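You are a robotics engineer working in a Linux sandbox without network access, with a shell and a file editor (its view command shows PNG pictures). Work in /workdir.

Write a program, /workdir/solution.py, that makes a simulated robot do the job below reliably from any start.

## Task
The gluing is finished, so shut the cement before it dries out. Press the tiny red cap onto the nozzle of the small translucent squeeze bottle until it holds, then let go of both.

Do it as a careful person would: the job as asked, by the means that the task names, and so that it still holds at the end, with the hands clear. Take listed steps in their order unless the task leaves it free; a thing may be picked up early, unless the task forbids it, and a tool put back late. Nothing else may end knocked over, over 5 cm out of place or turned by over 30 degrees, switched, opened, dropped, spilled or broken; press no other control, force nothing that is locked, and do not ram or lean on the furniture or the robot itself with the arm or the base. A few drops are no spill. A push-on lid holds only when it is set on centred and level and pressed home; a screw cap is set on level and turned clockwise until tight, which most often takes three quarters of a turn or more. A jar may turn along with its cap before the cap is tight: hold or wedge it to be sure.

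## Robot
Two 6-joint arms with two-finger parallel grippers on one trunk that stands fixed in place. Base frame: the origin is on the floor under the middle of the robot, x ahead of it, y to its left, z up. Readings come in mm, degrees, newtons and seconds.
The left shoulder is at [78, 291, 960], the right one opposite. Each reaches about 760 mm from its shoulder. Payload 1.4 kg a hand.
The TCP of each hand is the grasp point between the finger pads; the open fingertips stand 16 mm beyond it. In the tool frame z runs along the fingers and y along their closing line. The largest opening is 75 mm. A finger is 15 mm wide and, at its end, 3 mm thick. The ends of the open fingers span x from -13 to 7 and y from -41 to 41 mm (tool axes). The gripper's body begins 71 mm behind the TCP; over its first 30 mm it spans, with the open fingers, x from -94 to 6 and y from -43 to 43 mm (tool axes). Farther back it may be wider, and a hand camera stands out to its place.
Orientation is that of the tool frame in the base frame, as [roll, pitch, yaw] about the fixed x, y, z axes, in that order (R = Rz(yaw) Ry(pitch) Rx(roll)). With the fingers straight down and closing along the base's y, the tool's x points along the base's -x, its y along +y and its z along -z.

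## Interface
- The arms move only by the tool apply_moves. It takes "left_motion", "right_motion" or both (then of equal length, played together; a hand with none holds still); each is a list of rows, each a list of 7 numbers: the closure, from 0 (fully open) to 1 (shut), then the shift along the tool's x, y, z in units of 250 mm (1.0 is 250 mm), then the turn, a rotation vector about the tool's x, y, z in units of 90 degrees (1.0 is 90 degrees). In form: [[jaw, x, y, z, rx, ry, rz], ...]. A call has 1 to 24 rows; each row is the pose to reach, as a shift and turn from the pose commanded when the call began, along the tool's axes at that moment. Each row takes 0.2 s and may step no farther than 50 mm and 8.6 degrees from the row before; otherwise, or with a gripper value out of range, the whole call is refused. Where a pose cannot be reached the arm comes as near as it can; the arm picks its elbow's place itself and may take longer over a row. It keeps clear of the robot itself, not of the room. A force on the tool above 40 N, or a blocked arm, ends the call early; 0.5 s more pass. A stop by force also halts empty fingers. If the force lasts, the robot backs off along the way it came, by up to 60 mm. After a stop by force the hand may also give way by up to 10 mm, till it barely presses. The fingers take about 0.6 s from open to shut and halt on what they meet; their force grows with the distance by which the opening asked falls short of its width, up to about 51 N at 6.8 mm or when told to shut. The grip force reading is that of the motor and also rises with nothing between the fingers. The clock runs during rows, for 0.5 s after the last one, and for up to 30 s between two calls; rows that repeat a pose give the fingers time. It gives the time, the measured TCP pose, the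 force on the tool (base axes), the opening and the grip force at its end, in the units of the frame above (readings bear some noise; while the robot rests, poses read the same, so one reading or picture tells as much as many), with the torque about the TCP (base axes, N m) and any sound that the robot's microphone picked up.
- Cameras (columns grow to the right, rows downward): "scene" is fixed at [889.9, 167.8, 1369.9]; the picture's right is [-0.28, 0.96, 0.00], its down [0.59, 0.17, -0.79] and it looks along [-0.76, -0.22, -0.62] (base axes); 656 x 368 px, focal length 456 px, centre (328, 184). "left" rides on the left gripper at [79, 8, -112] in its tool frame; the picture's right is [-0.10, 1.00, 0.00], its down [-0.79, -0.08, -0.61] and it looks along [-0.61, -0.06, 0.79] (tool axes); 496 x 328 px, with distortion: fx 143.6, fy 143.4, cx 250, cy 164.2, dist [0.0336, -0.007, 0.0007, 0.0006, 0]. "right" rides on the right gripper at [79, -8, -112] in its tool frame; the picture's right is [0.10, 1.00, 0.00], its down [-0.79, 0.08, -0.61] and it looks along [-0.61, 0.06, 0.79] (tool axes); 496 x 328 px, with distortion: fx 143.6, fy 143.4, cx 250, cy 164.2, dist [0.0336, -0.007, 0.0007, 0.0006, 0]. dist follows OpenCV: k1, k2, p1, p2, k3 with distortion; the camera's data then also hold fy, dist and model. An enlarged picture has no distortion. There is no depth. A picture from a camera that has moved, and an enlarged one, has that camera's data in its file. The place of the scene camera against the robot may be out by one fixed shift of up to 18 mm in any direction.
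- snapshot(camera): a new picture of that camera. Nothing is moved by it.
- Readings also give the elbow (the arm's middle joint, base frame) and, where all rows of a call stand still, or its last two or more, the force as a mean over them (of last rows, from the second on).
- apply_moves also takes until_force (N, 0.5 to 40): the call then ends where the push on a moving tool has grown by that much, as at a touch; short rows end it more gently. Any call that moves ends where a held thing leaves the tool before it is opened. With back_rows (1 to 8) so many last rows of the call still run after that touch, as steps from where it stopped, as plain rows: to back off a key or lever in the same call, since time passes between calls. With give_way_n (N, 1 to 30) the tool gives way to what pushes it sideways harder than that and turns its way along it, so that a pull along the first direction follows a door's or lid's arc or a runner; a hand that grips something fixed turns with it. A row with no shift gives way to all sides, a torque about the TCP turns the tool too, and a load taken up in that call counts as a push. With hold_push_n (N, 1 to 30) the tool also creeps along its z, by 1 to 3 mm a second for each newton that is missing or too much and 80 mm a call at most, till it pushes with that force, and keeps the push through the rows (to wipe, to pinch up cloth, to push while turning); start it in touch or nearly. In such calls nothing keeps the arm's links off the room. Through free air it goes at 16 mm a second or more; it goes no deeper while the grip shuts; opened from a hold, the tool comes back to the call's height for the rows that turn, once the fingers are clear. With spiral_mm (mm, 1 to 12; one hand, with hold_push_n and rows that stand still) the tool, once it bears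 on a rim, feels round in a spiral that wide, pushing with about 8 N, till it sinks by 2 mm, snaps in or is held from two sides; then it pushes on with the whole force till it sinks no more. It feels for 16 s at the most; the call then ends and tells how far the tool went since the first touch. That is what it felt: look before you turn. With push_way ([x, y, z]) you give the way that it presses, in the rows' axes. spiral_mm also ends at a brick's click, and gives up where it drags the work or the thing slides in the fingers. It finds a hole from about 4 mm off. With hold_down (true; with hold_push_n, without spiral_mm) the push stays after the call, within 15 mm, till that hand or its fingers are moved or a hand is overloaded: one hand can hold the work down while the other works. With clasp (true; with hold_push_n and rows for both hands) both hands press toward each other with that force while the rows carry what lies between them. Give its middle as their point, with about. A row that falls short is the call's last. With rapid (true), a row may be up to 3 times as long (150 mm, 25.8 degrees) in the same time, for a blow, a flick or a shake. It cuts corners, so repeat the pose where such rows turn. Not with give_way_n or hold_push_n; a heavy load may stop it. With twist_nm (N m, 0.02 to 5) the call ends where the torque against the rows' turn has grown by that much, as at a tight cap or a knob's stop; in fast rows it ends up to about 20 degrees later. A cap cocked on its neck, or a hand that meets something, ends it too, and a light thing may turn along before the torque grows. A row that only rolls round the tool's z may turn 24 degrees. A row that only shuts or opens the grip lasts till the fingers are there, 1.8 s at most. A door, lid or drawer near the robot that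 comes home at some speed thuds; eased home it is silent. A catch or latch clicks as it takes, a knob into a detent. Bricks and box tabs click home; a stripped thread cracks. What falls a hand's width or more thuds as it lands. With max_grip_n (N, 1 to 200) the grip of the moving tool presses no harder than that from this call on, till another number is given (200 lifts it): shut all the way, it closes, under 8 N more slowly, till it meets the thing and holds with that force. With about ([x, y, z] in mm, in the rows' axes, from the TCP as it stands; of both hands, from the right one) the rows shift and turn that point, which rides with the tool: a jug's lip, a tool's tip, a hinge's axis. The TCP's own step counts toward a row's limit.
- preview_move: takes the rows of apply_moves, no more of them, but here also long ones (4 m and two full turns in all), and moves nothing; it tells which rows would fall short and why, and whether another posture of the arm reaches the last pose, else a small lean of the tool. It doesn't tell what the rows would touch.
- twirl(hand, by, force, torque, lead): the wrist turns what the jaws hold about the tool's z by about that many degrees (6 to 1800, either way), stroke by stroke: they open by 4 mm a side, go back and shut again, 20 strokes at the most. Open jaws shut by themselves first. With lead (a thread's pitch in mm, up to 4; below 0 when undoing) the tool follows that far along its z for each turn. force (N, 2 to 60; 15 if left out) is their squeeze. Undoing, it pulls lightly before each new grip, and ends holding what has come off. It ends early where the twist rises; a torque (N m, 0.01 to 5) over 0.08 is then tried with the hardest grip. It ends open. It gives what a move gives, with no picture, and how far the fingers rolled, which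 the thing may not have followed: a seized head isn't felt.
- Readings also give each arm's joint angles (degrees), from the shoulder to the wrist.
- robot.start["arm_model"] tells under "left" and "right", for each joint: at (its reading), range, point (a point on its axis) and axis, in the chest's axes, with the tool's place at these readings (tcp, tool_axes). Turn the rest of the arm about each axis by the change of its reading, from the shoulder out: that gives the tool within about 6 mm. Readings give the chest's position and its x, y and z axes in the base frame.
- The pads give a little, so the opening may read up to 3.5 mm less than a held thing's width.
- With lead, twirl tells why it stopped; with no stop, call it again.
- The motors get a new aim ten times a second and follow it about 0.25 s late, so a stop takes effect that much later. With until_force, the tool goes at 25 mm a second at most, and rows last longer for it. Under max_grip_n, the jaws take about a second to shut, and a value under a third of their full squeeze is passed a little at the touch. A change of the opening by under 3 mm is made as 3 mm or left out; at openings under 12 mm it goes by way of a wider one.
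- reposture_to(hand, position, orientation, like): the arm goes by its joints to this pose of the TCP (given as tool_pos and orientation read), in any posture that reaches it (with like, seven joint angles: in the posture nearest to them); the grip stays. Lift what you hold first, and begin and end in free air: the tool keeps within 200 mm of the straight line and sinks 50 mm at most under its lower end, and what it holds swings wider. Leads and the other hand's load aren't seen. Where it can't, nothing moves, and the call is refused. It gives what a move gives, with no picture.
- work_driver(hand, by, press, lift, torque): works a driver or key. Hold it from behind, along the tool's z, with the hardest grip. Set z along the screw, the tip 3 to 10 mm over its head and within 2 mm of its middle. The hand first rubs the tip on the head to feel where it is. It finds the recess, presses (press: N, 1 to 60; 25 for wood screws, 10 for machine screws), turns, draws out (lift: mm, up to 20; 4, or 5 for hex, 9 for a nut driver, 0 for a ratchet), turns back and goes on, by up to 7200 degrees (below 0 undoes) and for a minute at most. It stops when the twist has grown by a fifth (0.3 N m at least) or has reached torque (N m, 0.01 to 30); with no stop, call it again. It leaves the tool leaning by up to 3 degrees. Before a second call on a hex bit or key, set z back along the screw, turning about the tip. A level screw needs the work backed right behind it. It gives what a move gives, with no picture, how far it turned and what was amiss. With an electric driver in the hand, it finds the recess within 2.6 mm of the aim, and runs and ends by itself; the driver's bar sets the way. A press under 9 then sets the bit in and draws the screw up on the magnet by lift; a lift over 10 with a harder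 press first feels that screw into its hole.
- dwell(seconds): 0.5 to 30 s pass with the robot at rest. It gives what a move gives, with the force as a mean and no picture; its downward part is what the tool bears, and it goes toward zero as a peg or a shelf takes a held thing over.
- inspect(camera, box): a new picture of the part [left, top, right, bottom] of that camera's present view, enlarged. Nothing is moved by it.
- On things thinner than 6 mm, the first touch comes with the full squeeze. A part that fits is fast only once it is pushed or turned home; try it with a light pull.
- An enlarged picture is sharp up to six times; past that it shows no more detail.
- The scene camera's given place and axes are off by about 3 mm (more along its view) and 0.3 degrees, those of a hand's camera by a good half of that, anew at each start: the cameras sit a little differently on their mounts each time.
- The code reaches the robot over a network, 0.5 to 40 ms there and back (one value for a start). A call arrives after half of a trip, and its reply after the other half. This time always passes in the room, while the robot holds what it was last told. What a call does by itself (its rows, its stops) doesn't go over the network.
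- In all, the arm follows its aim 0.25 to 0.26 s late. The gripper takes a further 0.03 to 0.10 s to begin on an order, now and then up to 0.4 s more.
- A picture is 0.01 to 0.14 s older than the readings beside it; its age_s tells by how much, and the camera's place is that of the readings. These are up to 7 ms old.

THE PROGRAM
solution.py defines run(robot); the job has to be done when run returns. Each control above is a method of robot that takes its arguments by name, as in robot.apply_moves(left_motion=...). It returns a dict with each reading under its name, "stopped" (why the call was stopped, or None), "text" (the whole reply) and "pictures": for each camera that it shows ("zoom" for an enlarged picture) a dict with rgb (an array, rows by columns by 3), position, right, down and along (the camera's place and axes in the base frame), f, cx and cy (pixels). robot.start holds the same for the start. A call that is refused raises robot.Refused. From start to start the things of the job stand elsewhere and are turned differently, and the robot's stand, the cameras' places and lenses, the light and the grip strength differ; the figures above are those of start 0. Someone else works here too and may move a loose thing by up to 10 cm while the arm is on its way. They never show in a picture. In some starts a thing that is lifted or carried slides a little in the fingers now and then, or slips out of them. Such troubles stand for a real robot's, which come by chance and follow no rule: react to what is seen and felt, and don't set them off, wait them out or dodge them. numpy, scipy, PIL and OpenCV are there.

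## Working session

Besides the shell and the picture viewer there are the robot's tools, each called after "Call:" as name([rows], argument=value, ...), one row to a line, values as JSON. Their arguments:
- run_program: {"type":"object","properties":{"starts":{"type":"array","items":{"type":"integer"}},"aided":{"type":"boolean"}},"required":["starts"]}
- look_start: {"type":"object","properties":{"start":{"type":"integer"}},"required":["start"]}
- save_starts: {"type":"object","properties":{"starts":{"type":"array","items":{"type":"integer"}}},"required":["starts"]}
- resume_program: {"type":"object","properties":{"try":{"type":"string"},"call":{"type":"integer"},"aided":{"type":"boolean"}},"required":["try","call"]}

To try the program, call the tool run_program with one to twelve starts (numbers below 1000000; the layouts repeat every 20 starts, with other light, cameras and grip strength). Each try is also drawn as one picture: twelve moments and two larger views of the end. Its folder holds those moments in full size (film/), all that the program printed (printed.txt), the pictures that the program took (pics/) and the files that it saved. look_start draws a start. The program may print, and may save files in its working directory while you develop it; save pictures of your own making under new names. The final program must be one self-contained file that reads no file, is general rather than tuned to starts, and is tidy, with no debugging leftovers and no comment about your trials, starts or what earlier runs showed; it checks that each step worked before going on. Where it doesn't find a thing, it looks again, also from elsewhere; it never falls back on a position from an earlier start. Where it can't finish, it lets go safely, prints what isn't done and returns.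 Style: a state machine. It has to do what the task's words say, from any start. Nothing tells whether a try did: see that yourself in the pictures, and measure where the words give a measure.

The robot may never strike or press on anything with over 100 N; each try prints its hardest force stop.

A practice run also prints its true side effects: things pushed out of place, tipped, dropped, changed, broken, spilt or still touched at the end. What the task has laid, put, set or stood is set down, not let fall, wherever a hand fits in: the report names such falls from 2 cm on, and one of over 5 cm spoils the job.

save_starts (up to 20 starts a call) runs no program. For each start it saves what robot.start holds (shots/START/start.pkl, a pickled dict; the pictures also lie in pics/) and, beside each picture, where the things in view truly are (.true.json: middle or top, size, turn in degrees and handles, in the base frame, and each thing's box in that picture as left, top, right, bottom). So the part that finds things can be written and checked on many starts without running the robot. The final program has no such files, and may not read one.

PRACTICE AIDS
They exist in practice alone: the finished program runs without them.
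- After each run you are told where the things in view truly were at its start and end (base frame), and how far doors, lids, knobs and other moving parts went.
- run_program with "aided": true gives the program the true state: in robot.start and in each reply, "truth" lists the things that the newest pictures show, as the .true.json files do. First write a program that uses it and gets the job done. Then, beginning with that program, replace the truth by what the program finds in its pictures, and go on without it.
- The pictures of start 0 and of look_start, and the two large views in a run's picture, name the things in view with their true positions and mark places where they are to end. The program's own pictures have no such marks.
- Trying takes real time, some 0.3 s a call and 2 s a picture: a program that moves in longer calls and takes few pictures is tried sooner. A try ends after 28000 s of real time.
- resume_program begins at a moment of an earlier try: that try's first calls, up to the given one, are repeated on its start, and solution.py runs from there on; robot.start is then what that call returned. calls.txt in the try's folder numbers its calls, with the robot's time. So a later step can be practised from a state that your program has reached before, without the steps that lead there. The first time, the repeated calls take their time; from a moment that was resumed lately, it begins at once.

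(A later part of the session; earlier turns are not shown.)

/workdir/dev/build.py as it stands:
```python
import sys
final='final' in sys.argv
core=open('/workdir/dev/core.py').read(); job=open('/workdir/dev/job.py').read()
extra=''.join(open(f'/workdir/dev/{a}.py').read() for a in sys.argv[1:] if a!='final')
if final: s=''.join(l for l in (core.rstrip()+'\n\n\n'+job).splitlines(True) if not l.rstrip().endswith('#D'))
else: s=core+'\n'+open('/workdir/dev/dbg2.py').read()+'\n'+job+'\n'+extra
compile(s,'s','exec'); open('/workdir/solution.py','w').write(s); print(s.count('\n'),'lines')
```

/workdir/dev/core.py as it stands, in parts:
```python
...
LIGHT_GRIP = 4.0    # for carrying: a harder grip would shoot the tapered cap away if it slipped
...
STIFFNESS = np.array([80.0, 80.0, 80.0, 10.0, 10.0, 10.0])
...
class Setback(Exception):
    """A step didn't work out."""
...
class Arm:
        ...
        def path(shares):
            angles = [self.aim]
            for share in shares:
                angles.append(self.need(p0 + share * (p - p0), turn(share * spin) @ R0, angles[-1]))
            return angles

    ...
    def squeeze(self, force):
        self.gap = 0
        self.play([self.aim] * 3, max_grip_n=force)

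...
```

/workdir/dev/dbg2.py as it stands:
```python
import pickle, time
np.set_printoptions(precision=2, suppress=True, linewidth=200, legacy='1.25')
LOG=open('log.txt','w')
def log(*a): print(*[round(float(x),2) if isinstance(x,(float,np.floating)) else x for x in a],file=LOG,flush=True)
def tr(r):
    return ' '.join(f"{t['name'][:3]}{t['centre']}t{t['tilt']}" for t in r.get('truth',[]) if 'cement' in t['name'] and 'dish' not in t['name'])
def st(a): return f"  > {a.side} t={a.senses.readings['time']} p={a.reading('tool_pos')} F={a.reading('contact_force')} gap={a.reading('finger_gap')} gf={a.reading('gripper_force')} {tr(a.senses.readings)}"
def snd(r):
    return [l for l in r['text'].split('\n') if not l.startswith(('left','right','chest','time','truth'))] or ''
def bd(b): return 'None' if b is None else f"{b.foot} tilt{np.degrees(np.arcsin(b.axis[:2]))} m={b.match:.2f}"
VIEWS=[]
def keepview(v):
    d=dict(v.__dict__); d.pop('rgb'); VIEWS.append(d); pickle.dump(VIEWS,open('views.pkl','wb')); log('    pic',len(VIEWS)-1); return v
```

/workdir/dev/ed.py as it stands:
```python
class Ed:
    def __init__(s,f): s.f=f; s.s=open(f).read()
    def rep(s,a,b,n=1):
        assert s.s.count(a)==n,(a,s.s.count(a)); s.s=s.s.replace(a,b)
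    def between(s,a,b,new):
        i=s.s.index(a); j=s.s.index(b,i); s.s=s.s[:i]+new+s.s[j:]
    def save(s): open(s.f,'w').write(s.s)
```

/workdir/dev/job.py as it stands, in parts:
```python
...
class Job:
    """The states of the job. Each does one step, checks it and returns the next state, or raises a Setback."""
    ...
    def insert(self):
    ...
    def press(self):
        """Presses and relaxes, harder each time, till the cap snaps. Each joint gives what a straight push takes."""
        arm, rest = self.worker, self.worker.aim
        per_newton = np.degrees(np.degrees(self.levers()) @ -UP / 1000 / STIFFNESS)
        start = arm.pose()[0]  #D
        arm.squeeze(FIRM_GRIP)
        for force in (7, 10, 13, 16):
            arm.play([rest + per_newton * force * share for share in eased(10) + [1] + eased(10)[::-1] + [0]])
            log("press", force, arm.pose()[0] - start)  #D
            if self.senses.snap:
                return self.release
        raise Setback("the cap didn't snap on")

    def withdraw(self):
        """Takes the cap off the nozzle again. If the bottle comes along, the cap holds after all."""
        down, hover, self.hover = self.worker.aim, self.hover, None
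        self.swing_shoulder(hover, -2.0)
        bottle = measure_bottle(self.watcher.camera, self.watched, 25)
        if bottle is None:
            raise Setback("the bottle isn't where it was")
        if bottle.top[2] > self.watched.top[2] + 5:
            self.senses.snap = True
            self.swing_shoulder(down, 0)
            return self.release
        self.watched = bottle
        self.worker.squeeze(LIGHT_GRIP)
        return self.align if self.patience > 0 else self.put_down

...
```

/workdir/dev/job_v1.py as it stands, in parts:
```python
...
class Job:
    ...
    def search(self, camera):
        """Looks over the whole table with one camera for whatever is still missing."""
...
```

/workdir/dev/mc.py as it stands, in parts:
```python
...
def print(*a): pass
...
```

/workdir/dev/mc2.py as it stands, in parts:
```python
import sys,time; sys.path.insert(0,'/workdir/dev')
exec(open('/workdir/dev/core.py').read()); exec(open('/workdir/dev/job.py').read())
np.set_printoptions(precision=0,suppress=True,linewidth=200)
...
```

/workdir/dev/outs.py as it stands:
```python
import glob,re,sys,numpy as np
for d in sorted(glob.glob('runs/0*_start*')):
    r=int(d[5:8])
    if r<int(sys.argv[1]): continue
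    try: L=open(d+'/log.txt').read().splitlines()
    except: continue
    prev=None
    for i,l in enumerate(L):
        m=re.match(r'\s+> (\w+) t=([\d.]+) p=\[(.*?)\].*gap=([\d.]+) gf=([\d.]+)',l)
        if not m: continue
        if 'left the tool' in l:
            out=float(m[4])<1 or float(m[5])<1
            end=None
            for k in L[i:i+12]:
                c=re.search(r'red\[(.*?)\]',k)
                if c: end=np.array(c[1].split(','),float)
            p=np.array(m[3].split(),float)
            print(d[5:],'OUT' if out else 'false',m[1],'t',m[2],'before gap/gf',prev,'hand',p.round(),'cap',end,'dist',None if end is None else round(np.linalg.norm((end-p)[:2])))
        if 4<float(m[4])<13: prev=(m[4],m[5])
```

```bash
cd /workdir; python3 - <<'EOF'
import glob,re,numpy as np,collections
V=collections.defaultdict(list)
for d in sorted(glob.glob('runs/068_*')):
    for l in open(d+'/log.txt'):
        if l.startswith('CLOSE'):
            out=eval(l[l.rindex('['):]); V[l.split()[1]].append(out)
for v in V:
    a=np.array(V[v]); print(v,len(a),'lost',(a[:,-2]<3).sum()); print(' first force',np.sort(a[:,1]).round().astype(int)); print(' final',np.sort(a[:,-1]).round().astype(int)); print(' gap',np.percentile(a[:,-2],[0,10,50,90,100]))
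EOF
grep -B6 "stopped short" runs/068_start393/log.txt | cut -c1-220
```

```text
1 56 lost 0
 first force [ 2  2  2  2  3  4  5  6  6  6  6  6  6  6  6  6  7  7  7  8 17 19 19 19
 20 24 25 26 26 26 27 28 29 29 29 30 30 30 32 32 32 33 33 33 33 34 34 34
 35 36 36 39 42 43 44 46]
 final [ 2  3  3  3  4  5  6  6  6  6  6  6  7  7  7  7  7  8 17 19 19 20 20 24
 25 25 26 27 27 27 28 29 29 30 30 31 31 32 32 32 32 33 33 34 34 35 35 35
 36 38 40 42 43 44 44 46]
 gap [6.   6.15 6.8  7.8  8.5 ]
2 56 lost 0
 first force [ 2  2  3  3  3  4  5  6  6  6  6  6  7  7  7  7  7  7  8  8 20 20 22 26
 26 28 28 28 28 29 29 29 29 29 31 31 31 32 33 33 34 34 34 35 35 36 36 37
 37 38 42 42 45 46 51 51]
 final [ 6  6  6  6  6  6  6  6  6  6  6  6  7  7  7  7  7  7  7  7 20 21 22 26
 26 27 28 28 28 29 29 29 30 30 30 31 31 32 33 33 34 34 34 34 35 36 37 37
 37 38 42 43 45 46 51 51]
 gap [5.9  6.1  6.55 7.6  8.1 ]
0 55 lost 0
 first force [50 51 51 51 51 51 51 52 52 52 52 52 52 52 52 52 52 52 52 52 52 52 53 53
 53 53 53 53 53 53 53 53 53 53 53 53 53 53 53 53 54 54 58 58 58 58 58 58
 59 59 59 59 59 59 60]
 final [5 6 6 6 6 6 6 6 6 6 6 6 6 6 6 6 6 6 6 6 6 6 6 6 6 6 7 7 7 7 7 7 7 7 7 7 7
 7 7 7 7 7 7 7 7 7 7 7 7 7 7 7 7 8 8]
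 gap [6.1  6.7  7.1  7.86 8.5 ]
  > right t=151.1 p=[ 574.7 -130.7  764.9] F=[1.5 0.1 0.5] gap=22.4 gf=0.0 squ[513.0, -103.0, 791.0]t0 red[576.0, -128.0, 756.0]t0  
   elbow 61.01 61.18
    pic 45
   cap right [ 574.73 -131.52  747.22] tilt[ 4.07 -0.78] m=1.00
  > right t=151.9 p=[ 574.8 -126.1  772.5] F=[-6.6 -1.6  0.3] gap=6.1 gf=58.1 squ[513.0, -103.0, 791.0]t0 red[577.0, -120.0, 762.0]t4 ['stops so far: 1, the hardest at 40 N', 'stopped in row 1 (right hand): the force on 
still   > right t=152.7 p=[ 575.3 -125.3  772.8] F=[-5.2 -2.  -0.3] gap=6.1 gf=58.2 squ[513.0, -103.0, 791.0]t0 red[578.0, -120.0, 762.0]t3
SETBACK the right arm stopped short 
```

```bash
cd /workdir; cat > dev/kicks.py <<'EOF'
import glob,re,sys,collections,numpy as np
np.set_printoptions(precision=1,suppress=True,linewidth=200)
E=collections.defaultdict(list)
P=lambda l:re.match(r'\s+> (\w+) t=([\d.]+) p=\[(.*?)\].*gap=([\d.]+) gf=([\d.]+)',l)
num=lambda s:np.array(s.split(),float)
for d in sorted(glob.glob('runs/0*_start*')):
    r=int(d[5:8])
    if r<30: continue
    try: L=open(d+'/log.txt').read().splitlines()
    except: continue
    M=[(i,P(l)) for i,l in enumerate(L) if P(l)]
    for (i0,a),(i1,b) in zip(M,M[1:]):
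        if a[1]==b[1] and 19<float(a[4])<25 and float(b[4])<15:
            k=num(b[3])-num(a[3]); err=None; var='gap0' if r>=63 else 'old0' if r<=40 else 'hold'; kind='stand'
            for l in L[i0:i1+4]:
                if l.startswith('grasp ['): err=num(l[7:].split(']')[0])
                if l.startswith('   cap') and np.linalg.norm(num(re.search(r'tilt\[(.*?)\]',l)[1]))>30: kind='lying'
                if l.startswith('CLOSE'): err=num(l.split('[')[1].split(']')[0]); var='x'+str(min(int(l.split()[1]),1))
            if err is not None: E[var,kind].append((*err,np.linalg.norm(k),k[2],float(b[4]),float(b[5])))
for k in sorted(E):
    a=np.array(E[k]); print(k,len(a))
    for lo,hi in ((0,.5),(.5,1),(1,1.5),(1.5,5)):
        s=a[(abs(a[:,1])>=lo)&(abs(a[:,1])<hi)]
        if len(s): print('   |y|',lo,hi,len(s),'kick pct50/90/100',np.percentile(s[:,3],[50,90,100]),'n>2:',(s[:,3]>2).sum(),'gap',np.percentile(s[:,5],[0,10,50]))
EOF
python3 dev/kicks.py
```

```text
('gap0', 'lying') 43
   |y| 0 0.5 23 kick pct50/90/100 [0.5 1.3 6.5] n>2: 2 gap [0.  5.9 6.7]
   |y| 0.5 1 12 kick pct50/90/100 [0.9 1.7 2.6] n>2: 1 gap [0.  0.5 6.7]
   |y| 1 1.5 5 kick pct50/90/100 [0.3 1.  1.1] n>2: 0 gap [6.  6.2 6.6]
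   |y| 1.5 5 3 kick pct50/90/100 [0.1 1.2 1.5] n>2: 0 gap [0.  1.5 7.4]
('gap0', 'stand') 76
   |y| 0 0.5 40 kick pct50/90/100 [0.5 1.  2.4] n>2: 1 gap [5.8 6.2 6.6]
   |y| 0.5 1 21 kick pct50/90/100 [0.4 1.4 7.5] n>2: 1 gap [5.9 6.1 6.6]
   |y| 1 1.5 15 kick pct50/90/100 [0.4 0.9 1.3] n>2: 0 gap [0.  6.3 6.7]
('hold', 'lying') 91
   |y| 0 0.5 38 kick pct50/90/100 [0.4 3.6 8. ] n>2: 5 gap [6.4 6.9 7.7]
   |y| 0.5 1 31 kick pct50/90/100 [0.5 1.8 2.7] n>2: 2 gap [5.  6.5 7.8]
   |y| 1 1.5 21 kick pct50/90/100 [0.7 1.3 2.1] n>2: 1 gap [6.2 7.  7.9]
   |y| 1.5 5 1 kick pct50/90/100 [1.9 1.9 1.9] n>2: 0 gap [11.9 11.9 11.9]
('hold', 'stand') 233
   |y| 0 0.5 116 kick pct50/90/100 [0.5 1.2 2.3] n>2: 2 gap [6.2 6.6 6.8]
   |y| 0.5 1 75 kick pct50/90/100 [0.6 1.6 2.4] n>2: 3 gap [6.1 6.4 6.8]
   |y| 1 1.5 41 kick pct50/90/100 [0.6 1.4 6.5] n>2: 2 gap [5.8 6.5 6.8]
   |y| 1.5 5 1 kick pct50/90/100 [1. 1. 1.] n>2: 0 gap [6.3 6.3 6.3]
('old0', 'lying') 2
   |y| 0 0.5 1 kick pct50/90/100 [0.7 0.7 0.7] n>2: 0 gap [7.3 7.3 7.3]
   |y| 1.5 5 1 kick pct50/90/100 [0.5 0.5 0.5] n>2: 0 gap [7.8 7.8 7.8]
('old0', 'stand') 72
   |y| 0 0.5 35 kick pct50/90/100 [1.1 1.9 3.7] n>2: 2 gap [5.7 6.2 6.8]
   |y| 0.5 1 24 kick pct50/90/100 [0.7 2.  2.8] n>2: 3 gap [6.1 6.4 6.7]
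   |y| 1 1.5 12 kick pct50/90/100 [0.6 1.3 4.8] n>2: 1 gap [6.1 6.2 6.8]
   |y| 1.5 5 1 kick pct50/90/100 [1.8 1.8 1.8] n>2: 0 gap [6.6 6.6 6.6]
('x0', 'stand') 55
   |y| 0 0.5 15 kick pct50/90/100 [0.5 2.2 2.6] n>2: 4 gap [5.9 6.1 6.2]
   |y| 0.5 1 10 kick pct50/90/100 [0.4 1.8 4.9] n>2: 1 gap [5.6 5.8 6.2]
   |y| 1 1.5 12 kick pct50/90/100 [0.8 2.8 8. ] n>2: 2 gap [5.3 5.3 6.2]
   |y| 1.5 5 18 kick pct50/90/100 [0.5 1.3 1.9] n>2: 0 gap [5.5 5.7 6.4]
('x1', 'stand') 112
   |y| 0 0.5 31 kick pct50/90/100 [1.2 3.  4.2] n>2: 7 gap [6.1 6.2 6.7]
   |y| 0.5 1 32 kick pct50/90/100 [0.6 2.3 6.2] n>2: 6 gap [6.  6.3 6.5]
   |y| 1 1.5 22 kick pct50/90/100 [0.9 1.9 2.3] n>2: 2 gap [6.1 6.1 6.8]
   |y| 1.5 5 27 kick pct50/90/100 [0.8 2.4 4.5] n>2: 4 gap [5.9 6.1 6.7]
```

```bash
cd /workdir
cat dev/moved.py; python3 dev/moved.py 2>&1 | tail -20 | cut -c1-200
```

```text
import glob,re,numpy as np
# does a thing's true place change before the first grasp? (aided runs)
for d in sorted(glob.glob('runs/0[23]*_start*')+glob.glob('runs/04*_start*')):
    try: L=open(d+'/log.txt').read()
    except: continue
    L=L.split('gf=4')[0] if False else L
    i=L.find('STATE carry'); 
    P={'squ':[], 'red':[]}
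    for m in re.finditer(r'(squ|red)\[(-?\d+), (-?\d+), (-?\d+)\]',L[:i] if i>0 else L):
        P[m[1]].append([int(m[2]),int(m[3]),int(m[4])])
    for k,v in P.items():
        v=np.array(v)
        if len(v) and k=='red': v=v[v[:,2]<760]
        if len(v) and np.ptp(v[:,:2],axis=0).max()>12: print(d,k,v[0],v[-1])
```

```bash
cd /workdir; python3 - <<'EOF'
import glob,re,numpy as np
n=0; seen=set()
for d in sorted(glob.glob('runs/0*_start*')):
    try: L=open(d+'/log.txt').read()
    except: continue
    i=min([x for x in (L.find('STATE carry'),L.find('PINCH'),L.find('hold [')) if x>0] or [len(L)])
    P={'squ':[], 'red':[]}
    for m in re.finditer(r'(squ|red)\[([-\d.]+), ([-\d.]+), ([-\d.]+)\]',L):
        if m[1]=='squ' or m.start()<i: P[m[1]].append([float(m[2]),float(m[3]),float(m[4])])
    if P['squ']: n+=1; seen.add(d.split('start')[1])
    for k,v in P.items():
        v=np.array(v)
        if len(v) and k=='red': v=v[v[:,2]<760]
        if len(v) and np.ptp(v[:,:2],axis=0).max()>15: print(d,k,v[0],v[-1])
print(n,len(seen))
EOF
grep -l "BOTTLE MOVED" runs/*/log.txt; grep -c . /dev/null; grep -l "isn't where it was" runs/05[5-9]*/printed.txt runs/035*/printed.txt runs/047*/printed.txt runs/052*/printed.txt
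```

```text
runs/027_start19 red [ 573. -120.  756.] [ 421. -218.  754.]
runs/067_start508 red [643. -49. 756.] [664.  42. 754.]
335 231
runs/053_start473/log.txt
0
```

```bash
cd /workdir; python3 - <<'EOF'
import glob,re,numpy as np
Lay=[((337,43),(573,-49)),((409,-22),(573,-49)),((475,2),(573,-49)),((556,19),(608,-14)),((342,26),(537,-14)),((368,53),(573,-120)),((414,-19),(537,-85)),((419,18),(573,21)),((639,30),(643,-49)),((613,101),(608,-85)),((363,30),(608,-85)),((384,-9),(537,-85)),((466,8),(573,-120)),((513,-103),(573,-120)),((512,-7),(537,-85)),((530,-102),(608,-85)),((523,-14),(537,-85)),((423,38),(573,-49)),((320,127),(537,-14)),((435,-76),(573,-120))]
n=0
for d in sorted(glob.glob('runs/0*_start*')):
    try: L=open(d+'/log.txt').read()
    except: continue
    s=int(d.split('start')[1])
    for j,k in enumerate(('squ','red')):
        m=re.search(k+r'\[([-\d.]+), ([-\d.]+), ([-\d.]+)\]',L)
        if m:
            n+=1
            p=np.array([float(m[1]),float(m[2])])
            if np.linalg.norm(p-Lay[s%20][j])>6: print(d,k,p,Lay[s%20][j])
print(n)
EOF
grep -B8 -A3 "BOTTLE MOVED" runs/053_start473/log.txt | cut -c1-170
```

```text
runs/034_start117 red [573.  21.] (573, -49)
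runs/034_start97 red [573.  21.] (573, -49)
runs/043_start317 red [573.  21.] (573, -49)
runs/045_start337 red [573.  21.] (573, -49)
runs/048_start397 red [573.  21.] (573, -49)
runs/049_start397 red [573.  21.] (573, -49)
runs/050_start397 red [573.  21.] (573, -49)
runs/050_start417 red [573.  21.] (573, -49)
runs/053_start477 red [573.  21.] (573, -49)
runs/054_start497 red [573.  21.] (573, -49)
670
fingers [-2.19 -1.12 -0.69]
  > right t=14.5 p=[ 522.1 -123.8  891.6] F=[-4.8 -1.8 -0.8] gap=75.0 gf=0.0 squ[513.0, -103.0, 791.0]t0 red[573.0, -120.0, 756.0]t0  
    pic 6
   cap right [ 567.27 -121.3   739.56] tilt[ 4.01 -0.83] m=1.00
    pic 7
    pic 8
   bottle scene 0.91 [505.72 -90.45 752.75] tilt[ 0.35 -0.3 ] m=0.95
      bore 0.77 [0.03 0.59]
BOTTLE MOVED [502.92 -90.16 750.  ] tilt[0. 0.] m=0.93
STATE plan
plan [ 4.73  0.   -0.62 22.  ]
STATE approach
```

```bash
cd /workdir; grep -B5 -A3 "left the tool" runs/067_start572/log.txt | sed -E 's/squ\[[^]]*\]t0 //' | cut -c1-200;  grep -B3 -A1 "left the tool" runs/067_start129/log.txt | sed -E 's/squ\[[^]]*\]t0 //' | cut -c1-200; ls runs/067_start572/film | head -20
```

```text
  > right t=85.2 p=[ 519.8 -187.6  780.5] F=[ 0.8 -0.1 -2.2] gap=7.5 gf=6.1 red[525.0, -185.0, 773.0]t1  
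    pic 28
hold [ 7.74 -0.15 16.88] [-1.01 -1.25 -0.7 ] 1.11 [ 524.85 -185.82  762.72] tilt[ 0.68 -3.61] m=0.79
STATE carry
pose 0.0 lean 41.13
  > right t=87.7 p=[ 522.6 -186.5  865.1] F=[-0.1 -1.   0.3] gap=0.0 gf=6.6 ['heard: thud, thud', 'stopped in row 8 (right hand): the held thing left the tool; the commanded pose is now the measured o
still   > right t=88.4 p=[ 522.6 -186.5  865.1] F=[0.2 0.3 0.6] gap=0.0 gf=6.6 squ[466.0, 8.0, 791.0]t0
SETBACK the right arm stopped short 
STATE recover
  > left t=290.2 p=[518.3 -59.  788.3] F=[ 0.9 -1.  -2.2] gap=7.5 gf=5.8 red[524.0, -60.0, 764.0]t95  
STATE put_down
landing [552.75  25.37 763.91] -148.36 tilt 19.3
  > left t=293.5 p=[521.3 -60.2 879.6] F=[ 0.3 -0.1 -1.7] gap=0.0 gf=6.9 red[527.0, -249.0, 754.0]t96 ['heard: thud', 'stopped in row 10 (left hand): the held thing left the tool; the commanded pose i
still   > left t=294.2 p=[521.4 -60.3 879.1] F=[-0.3 -0.3  0.1] gap=0.0 gf=6.6 red[526.0, -250.0, 754.0]t96
00_0s.png
01_13s.png
02_28s.png
03_49s.png
04_62s.png
05_81s.png
06_104s.png
07_122s.png
08_133s.png
09_153s.png
10_163s.png
11_179s.png
```

View /workdir/runs/067_start572/film.png

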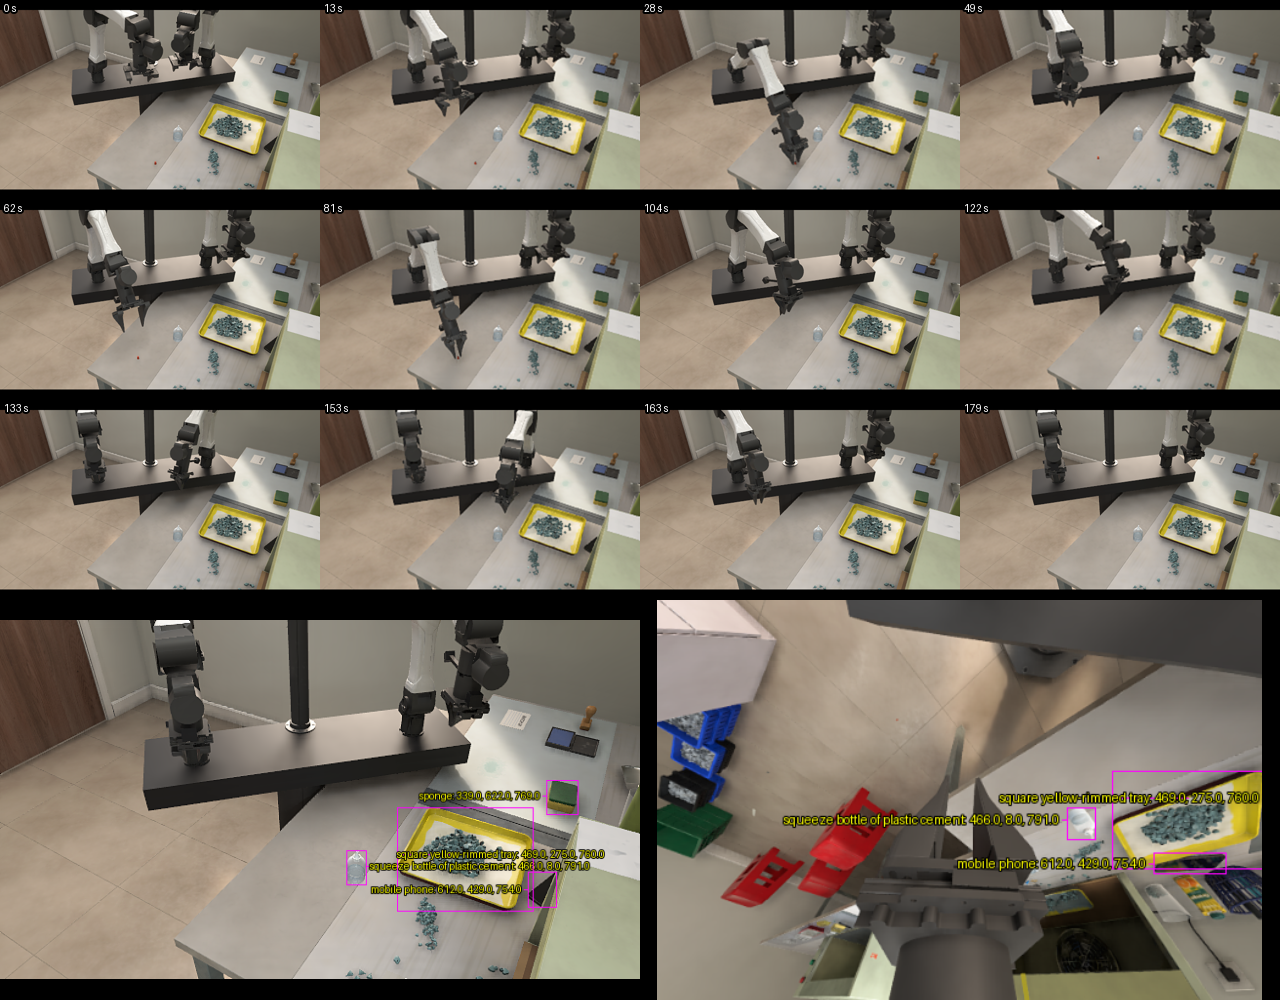

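```bash
cd /workdir; python3 - <<'EOF'
import sys; sys.path.insert(0,'dev')
from ed import Ed
e=Ed('dev/job.py')
e.rep('''        self.worker.squeeze(LIGHT_GRIP)
''','')
e.rep('''                return self.release
        raise Setback("the cap didn't snap on")''','''                return self.release
        arm.squeeze(LIGHT_GRIP)
        raise Setback("the cap didn't snap on")''')
e.save()
EOF
cat dev/x11.py
```

```text
import types
def run(robot, _run=run):
    seed=int(robot.start['right_tool_pos'][0]*10+robot.start['left_joint angles'][0]*1000+robot.start['pictures']['scene']['rgb'].sum())%99991
    rng=np.random.default_rng(seed)
    x=[t for t in robot.start['truth'] if 'squeeze' in t['name']][0]['centre'][0]
    mode=MODES[min(MODES,key=lambda k:abs(k-x))]
    def shift(): return heading_vector(rng.uniform(0,360))*rng.uniform(50,100)
    done=[]
    def once(name,f,after=False):
        orig=getattr(Job,name)
        def wrapped(self):
            if done: return orig(self)
            done.append(1)
            if after:
                r=orig(self); f(self); return r
            f(self); return orig(self)
        wrapped.__name__=name; setattr(Job,name,wrapped)
    def cap(self):
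        d=shift(); d[0]=-abs(d[0]); self.cap=self.cap.moved(d); print('cap belief',d.round())
    def bot(self):
        d=shift(); d[0]=-abs(d[0]) if x>500 else d[0]; self.bottle=self.bottle.moved(d); print('bottle belief',d.round())
    def late(self):
        d=shift(); d[0]=-abs(d[0]) if x>500 else d[0]; print('late',d.round()); self.bottle=self.bottle.moved(d); self.seen=self.seen.moved(d)
        self.worker.rise(TRAVEL_Z); self.worker.glide(*self.capping_pose(self.seen,26,12))
        if mode=='align': self.watched=self.watched.moved(d)
    if mode=='cap': once('plan',cap)
    if mode=='bottle': once('plan',bot)
    if mode=='carry': once('carry',bot)
    if mode=='watch': once('watch',late)
    if mode=='align': once('align',late)
    if mode=='deaf':
        def note(self,reply): self.readings=reply; return reply
        Senses.note=note
    if mode=='giveup':
        def watch(self): raise Setback('test')
        Job.watch=watch; globals()['MOST_SETBACKS']=2
    print(mode); _run(robot)
MODES={337:'cap',409:'bottle',556:'cap',342:'carry',368:'watch',414:'align',639:'carry',363:'deaf',384:'giveup',513:'bottle',530:'deaf',423:'watch'}
```

```bash
cd /workdir; python3 - <<'EOF'
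s=open('dev/x11.py').read()
s=s.replace("    print(mode); _run(robot)","""    if mode=='weak':
        full=STIFFNESS.copy(); _press=Job.press
        def press(self):
            globals()['STIFFNESS']=full if done else full*8; done.append(1)
            return _press(self)
        Job.press=press
    print(mode); _run(robot)""")
s=s.replace("MODES={","MODES={475:'weak',466:'weak',613:'weak',")
open('dev/x11.py','w').write(s)
EOF
python3 dev/build.py x11
```

```text
1389 lines
```

Call:
run_program(starts=[602,612,609,610,615,611,600,601,604,605,606,608], aided=true)

```text
start 602: the program ran to its end; ended at 130 s after 82 calls; force stops 0; side effects: none; picture: runs/069_start602/film.png
truly, at the start (base frame, mm): squeeze bottle of plastic cement middle [475.0, 2.0, 791.0], turned -86.0 degrees; square yellow-rimmed tray middle [469.0, 346.0, 760.0], turned -42.0 degrees
truly, at the end (base frame, mm): squeeze bottle of plastic cement middle [477.0, 3.0, 791.0], turned -85.0 degrees; square yellow-rimmed tray middle [469.0, 346.0, 760.0], turned -42.0 degrees; red cap of the cement bottle middle [477.0, 3.0, 834.0], turned -36.0 degrees
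truly, parts that move: thumb key of the lighter slides from 0 (shut) to 5 (open) mm: -0 at the start, -0 to -0 on the way, -0 at the end
weak
Setback in press: the cap didn't snap on.
The cap is pressed onto the bottle.

start 612: the program ran to its end; ended at 127 s after 79 calls; force stops 0; side effects: none; picture: runs/069_start612/film.png
truly, at the start (base frame, mm): squeeze bottle of plastic cement middle [466.0, 8.0, 791.0], turned 62.0 degrees; square yellow-rimmed tray middle [469.0, 275.0, 760.0], turned -42.0 degrees; red cap of the cement bottle middle [573.0, -120.0, 756.0], turned -45.0 degrees
truly, at the end (base frame, mm): squeeze bottle of plastic cement middle [467.0, 8.0, 791.0], turned 62.0 degrees; square yellow-rimmed tray middle [469.0, 275.0, 760.0], turned -42.0 degrees; red cap of the cement bottle middle [467.0, 8.0, 834.0], turned -27.0 degrees; sponge middle [339.0, 622.0, 769.0]; mobile phone middle [612.0, 429.0, 754.0], turned 23.0 degrees
weak
Setback in press: the cap didn't snap on.
The cap is pressed onto the bottle.

start 609: the program ran to its end; ended at 140 s after 82 calls; force stops 0; side effects: none; picture: runs/069_start609/film.png
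truly, at the start (base frame, mm): squeeze bottle of plastic cement middle [613.0, 101.0, 791.0], turned 117.0 degrees; square yellow-rimmed tray middle [504.0, 311.0, 760.0], turned -42.0 degrees; red cap of the cement bottle middle [608.0, -85.0, 756.0], turned -45.0 degrees
truly, at the end (base frame, mm): squeeze bottle of plastic cement middle [615.0, 101.0, 791.0], turned 118.0 degrees; square yellow-rimmed tray middle [504.0, 311.0, 760.0], turned -42.0 degrees; red cap of the cement bottle middle [615.0, 101.0, 834.0], turned -32.0 degrees; sponge middle [375.0, 658.0, 769.0]
weak
Setback in press: the cap didn't snap on.
The cap is pressed onto the bottle.

start 610: the program ran to its end; ended at 112 s after 67 calls; force stops 0; side effects: none; picture: runs/069_start610/film.png
truly, at the start (base frame, mm): squeeze bottle of plastic cement middle [363.0, 31.0, 791.0], turned -114.0 degrees; red cap of the cement bottle middle [608.0, -85.0, 756.0], turned -45.0 degrees; square yellow-rimmed tray middle [504.0, 311.0, 760.0], turned -42.0 degrees
truly, at the end (base frame, mm): squeeze bottle of plastic cement middle [360.0, 29.0, 791.0], turned -115.0 degrees; red cap of the cement bottle middle [360.0, 29.0, 834.0], turned -18.0 degrees; square yellow-rimmed tray middle [504.0, 311.0, 760.0], turned -42.0 degrees; sponge middle [375.0, 658.0, 769.0]
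deaf
Setback in press: the cap didn't snap on.
The cap is pressed onto the bottle.

start 615: the program ran to its end; ended at 151 s after 100 calls; force stops 0; side effects: none; picture: runs/069_start615/film.png
truly, at the start (base frame, mm): squeeze bottle of plastic cement middle [530.0, -102.0, 791.0], turned 80.0 degrees; square yellow-rimmed tray middle [504.0, 310.0, 760.0], turned -42.0 degrees
truly, at the end (base frame, mm): squeeze bottle of plastic cement middle [527.0, -104.0, 791.0], turned 80.0 degrees; square yellow-rimmed tray middle [504.0, 310.0, 760.0], turned -42.0 degrees; red cap of the cement bottle middle [527.0, -104.0, 834.0], turned -53.0 degrees
deaf
Setback in press: the cap didn't snap on.
The cap is pressed onto the bottle.

start 611: the program ran to its end; ended at 69 s after 51 calls; force stops 0; side effects: none; picture: runs/069_start611/film.png
truly, at the start (base frame, mm): squeeze bottle of plastic cement middle [384.0, -9.0, 791.0], turned 61.0 degrees; square yellow-rimmed tray middle [433.0, 310.0, 760.0], turned -42.0 degrees; red cap of the cement bottle middle [537.0, -85.0, 756.0], turned -45.0 degrees
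truly, at the end (base frame, mm): squeeze bottle of plastic cement middle [384.0, -9.0, 791.0], turned 61.0 degrees; square yellow-rimmed tray middle [433.0, 310.0, 760.0], turned -42.0 degrees; red cap of the cement bottle middle [529.0, -84.0, 756.0], turned -51.0 degrees; sponge middle [304.0, 658.0, 769.0]; mobile phone middle [577.0, 464.0, 754.0], turned 23.0 degrees
giveup
Setback in watch: test.
Setback in watch: test.
Not done: the cap isn't pressed onto the bottle.

start 600: the program ran to its end; ended at 197 s after 127 calls; force stops 0; side effects: none; picture: runs/069_start600/film.png
truly, at the start (base frame, mm): squeeze bottle of plastic cement middle [337.0, 43.0, 791.0], turned 175.0 degrees; square yellow-rimmed tray middle [469.0, 346.0, 760.0], turned -42.0 degrees; red cap of the cement bottle middle [573.0, -49.0, 756.0], turned -45.0 degrees
truly, at the end (base frame, mm): squeeze bottle of plastic cement middle [338.0, 44.0, 791.0], turned 175.0 degrees; red cap of the cement bottle middle [338.0, 44.0, 834.0], turned -59.0 degrees; square yellow-rimmed tray middle [469.0, 346.0, 760.0], turned -42.0 degrees
cap
cap belief [-31.  94.   0.]
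Setback in approach: the cap isn't where it was.
Setback in carry: the right arm stopped short.
Setback in put_down: the left arm stopped short.
The cap is pressed onto the bottle.

start 601: the program ran to its end; ended at 93 s after 67 calls; force stops 0; side effects: none; picture: runs/069_start601/film.png
truly, at the start (base frame, mm): squeeze bottle of plastic cement middle [409.0, -22.0, 791.0], turned 127.0 degrees; red cap of the cement bottle middle [573.0, -49.0, 756.0], turned -45.0 degrees; square yellow-rimmed tray middle [469.0, 346.0, 760.0], turned -42.0 degrees
truly, at the end (base frame, mm): squeeze bottle of plastic cement middle [410.0, -22.0, 791.0], turned 127.0 degrees; square yellow-rimmed tray middle [469.0, 346.0, 760.0], turned -42.0 degrees; red cap of the cement bottle middle [410.0, -22.0, 834.0], turned -35.0 degrees
bottle
bottle belief [ 60. -31.   0.]
Setback in carry: the bottle isn't where it was.
The cap is pressed onto the bottle.

start 604: the program ran to its end; ended at 87 s after 62 calls; force stops 0; side effects: none; picture: runs/069_start604/film.png
truly, at the start (base frame, mm): squeeze bottle of plastic cement middle [342.0, 26.0, 791.0], turned -171.0 degrees; red cap of the cement bottle middle [537.0, -14.0, 756.0], turned -45.0 degrees; square yellow-rimmed tray middle [433.0, 381.0, 760.0], turned -42.0 degrees
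truly, at the end (base frame, mm): squeeze bottle of plastic cement middle [343.0, 26.0, 791.0], turned -171.0 degrees; square yellow-rimmed tray middle [433.0, 381.0, 760.0], turned -42.0 degrees; red cap of the cement bottle middle [343.0, 26.0, 834.0], turned -25.0 degrees
carry
bottle belief [-63.  55.   0.]
Setback in carry: the bottle isn't where it was.
The cap is pressed onto the bottle.

start 605: the program ran to its end; ended at 119 s after 80 calls; force stops 0; side effects: none; picture: runs/069_start605/film.png
truly, at the start (base frame, mm): squeeze bottle of plastic cement middle [368.0, 53.0, 791.0], turned -22.0 degrees; square yellow-rimmed tray middle [469.0, 275.0, 760.0], turned -42.0 degrees; red cap of the cement bottle middle [573.0, -120.0, 756.0], turned -45.0 degrees
truly, at the end (base frame, mm): squeeze bottle of plastic cement middle [368.0, 54.0, 791.0], turned -22.0 degrees; red cap of the cement bottle middle [368.0, 54.0, 834.0], turned -18.0 degrees; square yellow-rimmed tray middle [469.0, 275.0, 760.0], turned -42.0 degrees; sponge middle [339.0, 622.0, 769.0]; mobile phone middle [612.0, 429.0, 754.0], turned 23.0 degrees
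watch
late [47. 63.  0.]
Setback in watch: the bottle isn't where it was.
The cap is pressed onto the bottle.

start 606: the program ran to its end; ended at 122 s after 81 calls; force stops 0; side effects: none; picture: runs/069_start606/film.png
truly, at the start (base frame, mm): squeeze bottle of plastic cement middle [414.0, -19.0, 791.0], turned -83.0 degrees; square yellow-rimmed tray middle [433.0, 310.0, 760.0], turned -42.0 degrees; red cap of the cement bottle middle [537.0, -85.0, 756.0], turned -45.0 degrees
truly, at the end (base frame, mm): squeeze bottle of plastic cement middle [414.0, -19.0, 791.0], turned -83.0 degrees; square yellow-rimmed tray middle [433.0, 310.0, 760.0], turned -42.0 degrees; red cap of the cement bottle middle [414.0, -19.0, 834.0], turned -31.0 degrees; sponge middle [304.0, 658.0, 769.0]; mobile phone middle [577.0, 464.0, 754.0], turned 23.0 degrees
truly, parts that move: thumb key of the lighter slides from 0 (shut) to 5 (open) mm: -0 at the start, -0 to -0 on the way, -0 at the end
align
late [44. 43.  0.]
Setback in align: the bottle isn't where it was.
The cap is pressed onto the bottle.

start 608: the program ran to its end; ended at 267 s after 190 calls; force stops 0; side effects: none; picture: runs/069_start608/film.png
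truly, at the start (base frame, mm): squeeze bottle of plastic cement middle [639.0, 30.0, 791.0], turned 175.0 degrees; square yellow-rimmed tray middle [539.0, 346.0, 760.0], turned -42.0 degrees; red cap of the cement bottle middle [643.0, -49.0, 756.0], turned -45.0 degrees
truly, at the end (base frame, mm): squeeze bottle of plastic cement middle [639.0, 30.0, 791.0], turned 175.0 degrees; square yellow-rimmed tray middle [539.0, 346.0, 760.0], turned -42.0 degrees
carry
bottle belief [-85.  51.   0.]
Setback in carry: the bottle isn't where it was.
Setback in carry: the right arm stopped short.
The cap can't be found.
Not done: the cap isn't pressed onto the bottle.
```

```bash
cd /workdir; python3 dev/outs.py 69; for s in 600 608; do echo == $s; grep -B5 -A2 "left the tool" runs/069_start$s/log.txt | grep -E "^\s+>|^hold|STATE|PINCH|SETB" | sed -E 's/squ\[[^]]*\]t0 //; s/ F=\[[^]]*\]//' | cut -c1-200; done; grep -E "^survey|^STATE|red\[" runs/069_start608/log.txt | tail -12 | cut -c1-170
```

```text
069_start600 OUT right t 50.0 before gap/gf ('7.6', '5.6') hand [480.  -1. 895.] cap [533. -23. 754.] dist 57
069_start600 OUT left t 100.3 before gap/gf ('7.4', '5.7') hand [461. -36. 784.] cap [470. -26. 756.] dist 14
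069_start608 OUT right t 46.2 before gap/gf ('7.5', '6.3') hand [608.  34. 907.] cap [604.  -3. 754.] dist 37
== 600
hold [ 8.38 -0.25 17.59] [-0.3   0.02 -0.13] 1.14 [568.03 -47.06 769.03] tilt[-3.   2.4] m=0.77
STATE carry
  > right t=47.6 p=[565.4 -47.5 878. ] gap=7.6 gf=5.6 red[569.0, -51.0, 858.0]t2  
  > right t=50.0 p=[480.4  -0.8 895.1] gap=0.0 gf=6.8 red[533.0, -23.0, 754.0]t96 ['heard: thud', 'stopped in row 7 (right hand): the held thing left the tool; the commanded pose is now the measured o
SETBACK the right arm stopped short 
  > left t=87.5 p=[529.7 -11.9 871. ] gap=7.4 gf=5.7 red[530.0, -22.0, 863.0]t95  
  > left t=91.0 p=[477.2 -10.5 850.7] gap=7.4 gf=6.3 red[481.0, -17.0, 837.0]t59  
  > left t=94.6 p=[434.8  -8.3 886.9] gap=7.4 gf=5.5 red[439.0, -8.0, 870.0]t18  
  > left t=98.3 p=[460.1 -35.3 787.7] gap=7.4 gf=5.7 red[464.0, -36.0, 771.0]t18  
  > left t=100.3 p=[461.3 -36.4 783.7] gap=0.0 gf=9.2 red[470.0, -26.0, 756.0]t0 ['stopped in row 5 (left hand): the held thing left the tool; the commanded pose is now the measured one'] 
SETBACK the left arm stopped short 
== 608
STATE carry
  > right t=46.2 p=[608.4  33.5 907.3] gap=0.0 gf=4.8 red[604.0, -3.0, 754.0]t96 ['heard: thud', 'stopped in row 3 (right hand): the held thing left the tool; the commanded pose is now the measured on
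SETBACK the right arm stopped short 
survey None [648.03  28.91 750.  ] tilt[0. 0.] m=0.90
  > left t=239.8 p=[455.   33.3 912.3] F=[-4.3  3.3 -1.4] gap=39.8 gf=0.1 squ[639.0, 30.0, 791.0]t0 red[571.0, 34.0, 756.0]t0  
survey None [648.03  28.91 750.  ] tilt[0. 0.] m=0.90
survey None [648.03  28.91 750.  ] tilt[0. 0.] m=0.90
  > right t=249.8 p=[ 337.  -225.3  913.1] F=[ 0.3 -1.6  1.2] gap=0.0 gf=0.0 squ[639.0, 30.0, 791.0]t0 red[571.0, 34.0, 756.0]t0  
survey None [648.03  28.91 750.  ] tilt[0. 0.] m=0.90
survey None [648.03  28.91 750.  ] tilt[0. 0.] m=0.90
  > left t=259.8 p=[336.2 226.3 912.6] F=[-1.2  0.9  2.1] gap=39.8 gf=0.0 squ[639.0, 30.0, 791.0]t0 red[571.0, 34.0, 756.0]t0  
survey None [648.03  28.91 750.  ] tilt[0. 0.] m=0.90
survey None [648.03  28.91 750.  ] tilt[0. 0.] m=0.90
STATE give_up
STATE retire
```

View /workdir/runs/069_start608/film.png

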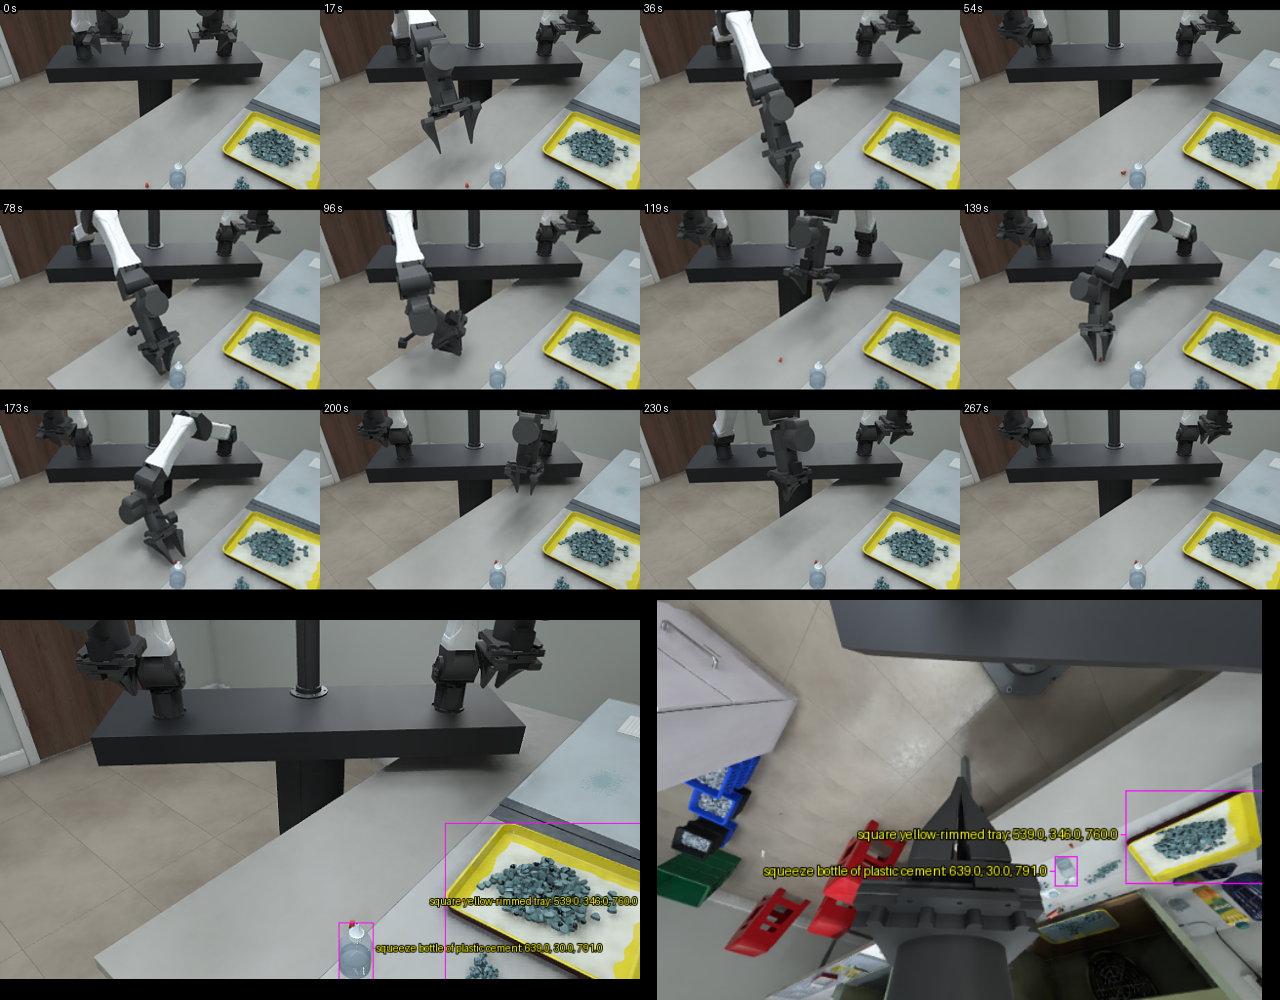

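```bash
cd /workdir; awk '/t=17[0-9]\./{p=1} p' runs/069_start608/log.txt | grep -vE "bore|^    pic" | sed -E 's/squ\[[^]]*\]t0 //; s/ F=\[[^]]*\]//' | cut -c1-150 | head -90
```

```text
  > left t=171.3 p=[557.9  24.7 772.5] gap=7.8 gf=2.8 red[572.0, 36.0, 757.0]t11  
still   > left t=172.1 p=[558.5  22.6 774.7] gap=7.8 gf=2.2 red[573.0, 35.0, 757.0]t11
  > left t=173.2 p=[554.   31.1 775.7] gap=39.5 gf=0.0 red[571.0, 34.0, 756.0]t0  
STATE survey
  > left t=176.4 p=[556.8  27.4 880.6] gap=39.8 gf=0.1 red[571.0, 34.0, 756.0]t0  
  > left t=181.3 p=[455.6 235.7 967.3] gap=39.8 gf=0.0 red[571.0, 34.0, 756.0]t0  
  > left t=186.3 p=[262.2 300.8 998.3] gap=39.8 gf=0.1  
   bottle scene 0.83 [649.3   28.68 751.52] tilt[ 0.65 -0.02] m=0.90
   bottle scene 0.85 [648.55  28.86 750.41] tilt[ 0.33 -0.06] m=0.91
   cap scene [595.32  31.15 765.01] tilt[ 1.15 -0.97] m=0.71
verify 6.18
   cap scene [590.92  31.66 759.87] tilt[-79.27   9.28] m=0.73
survey None [648.03  28.91 750.  ] tilt[0. 0.] m=0.90
  > right t=191.4 p=[ 425.9 -126.2  911. ] gap=0.0 gf=0.0 red[571.0, 34.0, 756.0]t0  
   bottle scene 0.85 [648.35  28.89 750.07] tilt[ 0.22 -0.04] m=0.89
   cap scene [594.52  31.27 764.12] tilt[ 1.17 -0.89] m=0.71
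verify 6.18
   cap scene [592.13  31.53 761.29] tilt[-79.41   8.89] m=0.73
survey None [648.03  28.91 750.  ] tilt[0. 0.] m=0.90
   bottle right 0.33 [636.08   9.68 768.08] tilt[-4.73 -4.92] m=0.55
survey None [648.03  28.91 750.  ] tilt[0. 0.] m=0.90
  > right t=196.6 p=[ 262.6 -299.6  998.8] gap=0.0 gf=0.1  
  > left t=200.1 p=[425.4 125.5 911.6] gap=39.8 gf=0.1 red[571.0, 34.0, 756.0]t0  
   bottle scene 0.85 [648.49  28.85 750.3 ] tilt[ 0.29 -0.02] m=0.89
   cap scene [594.24  31.31 763.77] tilt[ 0.94 -0.84] m=0.71
verify 6.2
   cap scene [590.95  31.62 759.95] tilt[-78.91   9.57] m=0.73
survey None [648.03  28.91 750.  ] tilt[0. 0.] m=0.90
   bottle left 0.77 [649.37  20.6  766.24] tilt[-2.81  2.66] m=0.89
survey None [648.03  28.91 750.  ] tilt[0. 0.] m=0.90
  > left t=205.4 p=[262.9 299.3 998.6] gap=39.8 gf=0.1  
  > right t=209.6 p=[298.8 -69.3 912.4] gap=0.0 gf=0.1 red[571.0, 34.0, 756.0]t0  
   bottle scene 0.85 [648.27  28.92 749.95] tilt[ 0.25 -0.06] m=0.89
   cap scene [594.86  31.21 764.51] tilt[ 1.19 -0.88] m=0.71
verify 6.19
   cap scene [591.21  31.61 760.22] tilt[-79.15   9.37] m=0.73
survey None [648.03  28.91 750.  ] tilt[0. 0.] m=0.90
   bottle right 0.29 [664.97  89.53 766.57] tilt[ 2.73 -5.63] m=0.32
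survey None [648.03  28.91 750.  ] tilt[0. 0.] m=0.90
  > right t=215.3 p=[ 259.4 -298.3  995.8] gap=0.0 gf=0.0  
  > left t=219.5 p=[298.5  68.8 913.7] gap=39.8 gf=0.1 red[571.0, 34.0, 756.0]t0  
   bottle scene 0.85 [648.31  28.89 750.05] tilt[ 0.26 -0.04] m=0.88
   cap scene [595.03  31.19 764.68] tilt[ 1.17 -0.94] m=0.70
verify 6.18
   cap scene [591.51  31.55 760.57] tilt[-79.08   9.4 ] m=0.73
survey None [648.03  28.91 750.  ] tilt[0. 0.] m=0.90
   bottle left 0.75 [644.13  18.53 764.97] tilt[-0.9   3.14] m=0.86
survey None [648.03  28.91 750.  ] tilt[0. 0.] m=0.90
  > left t=225.4 p=[259.9 298.9 995.2] gap=39.8 gf=0.0  
  > right t=229.6 p=[456.5 -34.1 913.5] gap=0.0 gf=0.0 red[571.0, 34.0, 756.0]t0  
   bottle scene 0.86 [648.33  28.9  750.07] tilt[ 0.26 -0.06] m=0.90
   cap scene [594.78  31.22 764.41] tilt[ 1.2  -0.87] m=0.71
verify 6.18
   cap scene [592.54  31.47 761.72] tilt[-79.43   8.91] m=0.72
survey None [648.03  28.91 750.  ] tilt[0. 0.] m=0.90
   bottle right 0.46 [673.03  72.84 752.36] tilt[-1.41 -1.71] m=0.50
survey None [648.03  28.91 750.  ] tilt[0. 0.] m=0.90
  > right t=235.6 p=[ 263.  -299.2  998.2] gap=0.0 gf=0.1  
  > left t=239.8 p=[455.   33.3 912.3] gap=39.8 gf=0.1 red[571.0, 34.0, 756.0]t0  
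   bottle scene 0.85 [648.54  28.86 750.39] tilt[ 0.32 -0.08] m=0.89
   cap scene [594.53  31.26 764.1 ] tilt[ 1.02 -0.84] m=0.71
verify 6.17
   cap scene [591.26  31.58 760.28] tilt[-79.06   9.46] m=0.73
survey None [648.03  28.91 750.  ] tilt[0. 0.] m=0.90
   bottle left 0.8 [644.51  17.17 761.36] tilt[-2.08  2.88] m=0.94
survey None [648.03  28.91 750.  ] tilt[0. 0.] m=0.90
  > left t=245.9 p=[263.  299.2 997.9] gap=39.8 gf=0.0  
  > right t=249.8 p=[ 337.  -225.3  913.1] gap=0.0 gf=0.0 red[571.0, 34.0, 756.0]t0  
   bottle scene 0.85 [648.43  28.87 750.22] tilt[ 0.25 -0.02] m=0.89
   cap scene [595.06  31.18 764.73] tilt[ 1.2 -0.9] m=0.71
verify 6.19
   cap scene [587.91  32.21 756.5 ] tilt[-0.15 -0.07] m=0.71
survey None [648.03  28.91 750.  ] tilt[0. 0.] m=0.90
   bottle right 0.7 [638.51  58.3  779.75] tilt[-3.17  0.53] m=0.87
survey None [648.03  28.91 750.  ] tilt[0. 0.] m=0.90
  > right t=255.8 p=[ 259.1 -298.8  995.7] gap=0.0 gf=0.1  
  > left t=259.8 p=[336.2 226.3 912.6] gap=39.8 gf=0.0 red[571.0, 34.0, 756.0]t0  
   bottle scene 0.85 [648.36  28.88 750.12] tilt[ 0.25 -0.03] m=0.90
   cap scene [595.51  31.13 765.26] tilt[ 1.37 -1.01] m=0.70
verify 6.17
   cap scene [590.44  31.73 759.32] tilt[-79.24   9.37] m=0.73
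survey None [648.03  28.91 750.  ] tilt[0. 0.] m=0.90
   bottle left 0.3 [627.17  37.95 766.95] tilt[3.65 2.95] m=0.49
survey None [648.03  28.91 750.  ] tilt[0. 0.] m=0.90
  > left t=265.3 p=[259.1 299.3 995.8] gap=39.8 gf=0.0  
STATE give_up
  > left t=267.0 p=[259.2 300.1 996. ] gap=21.8 gf=0.1  
STATE retire
```

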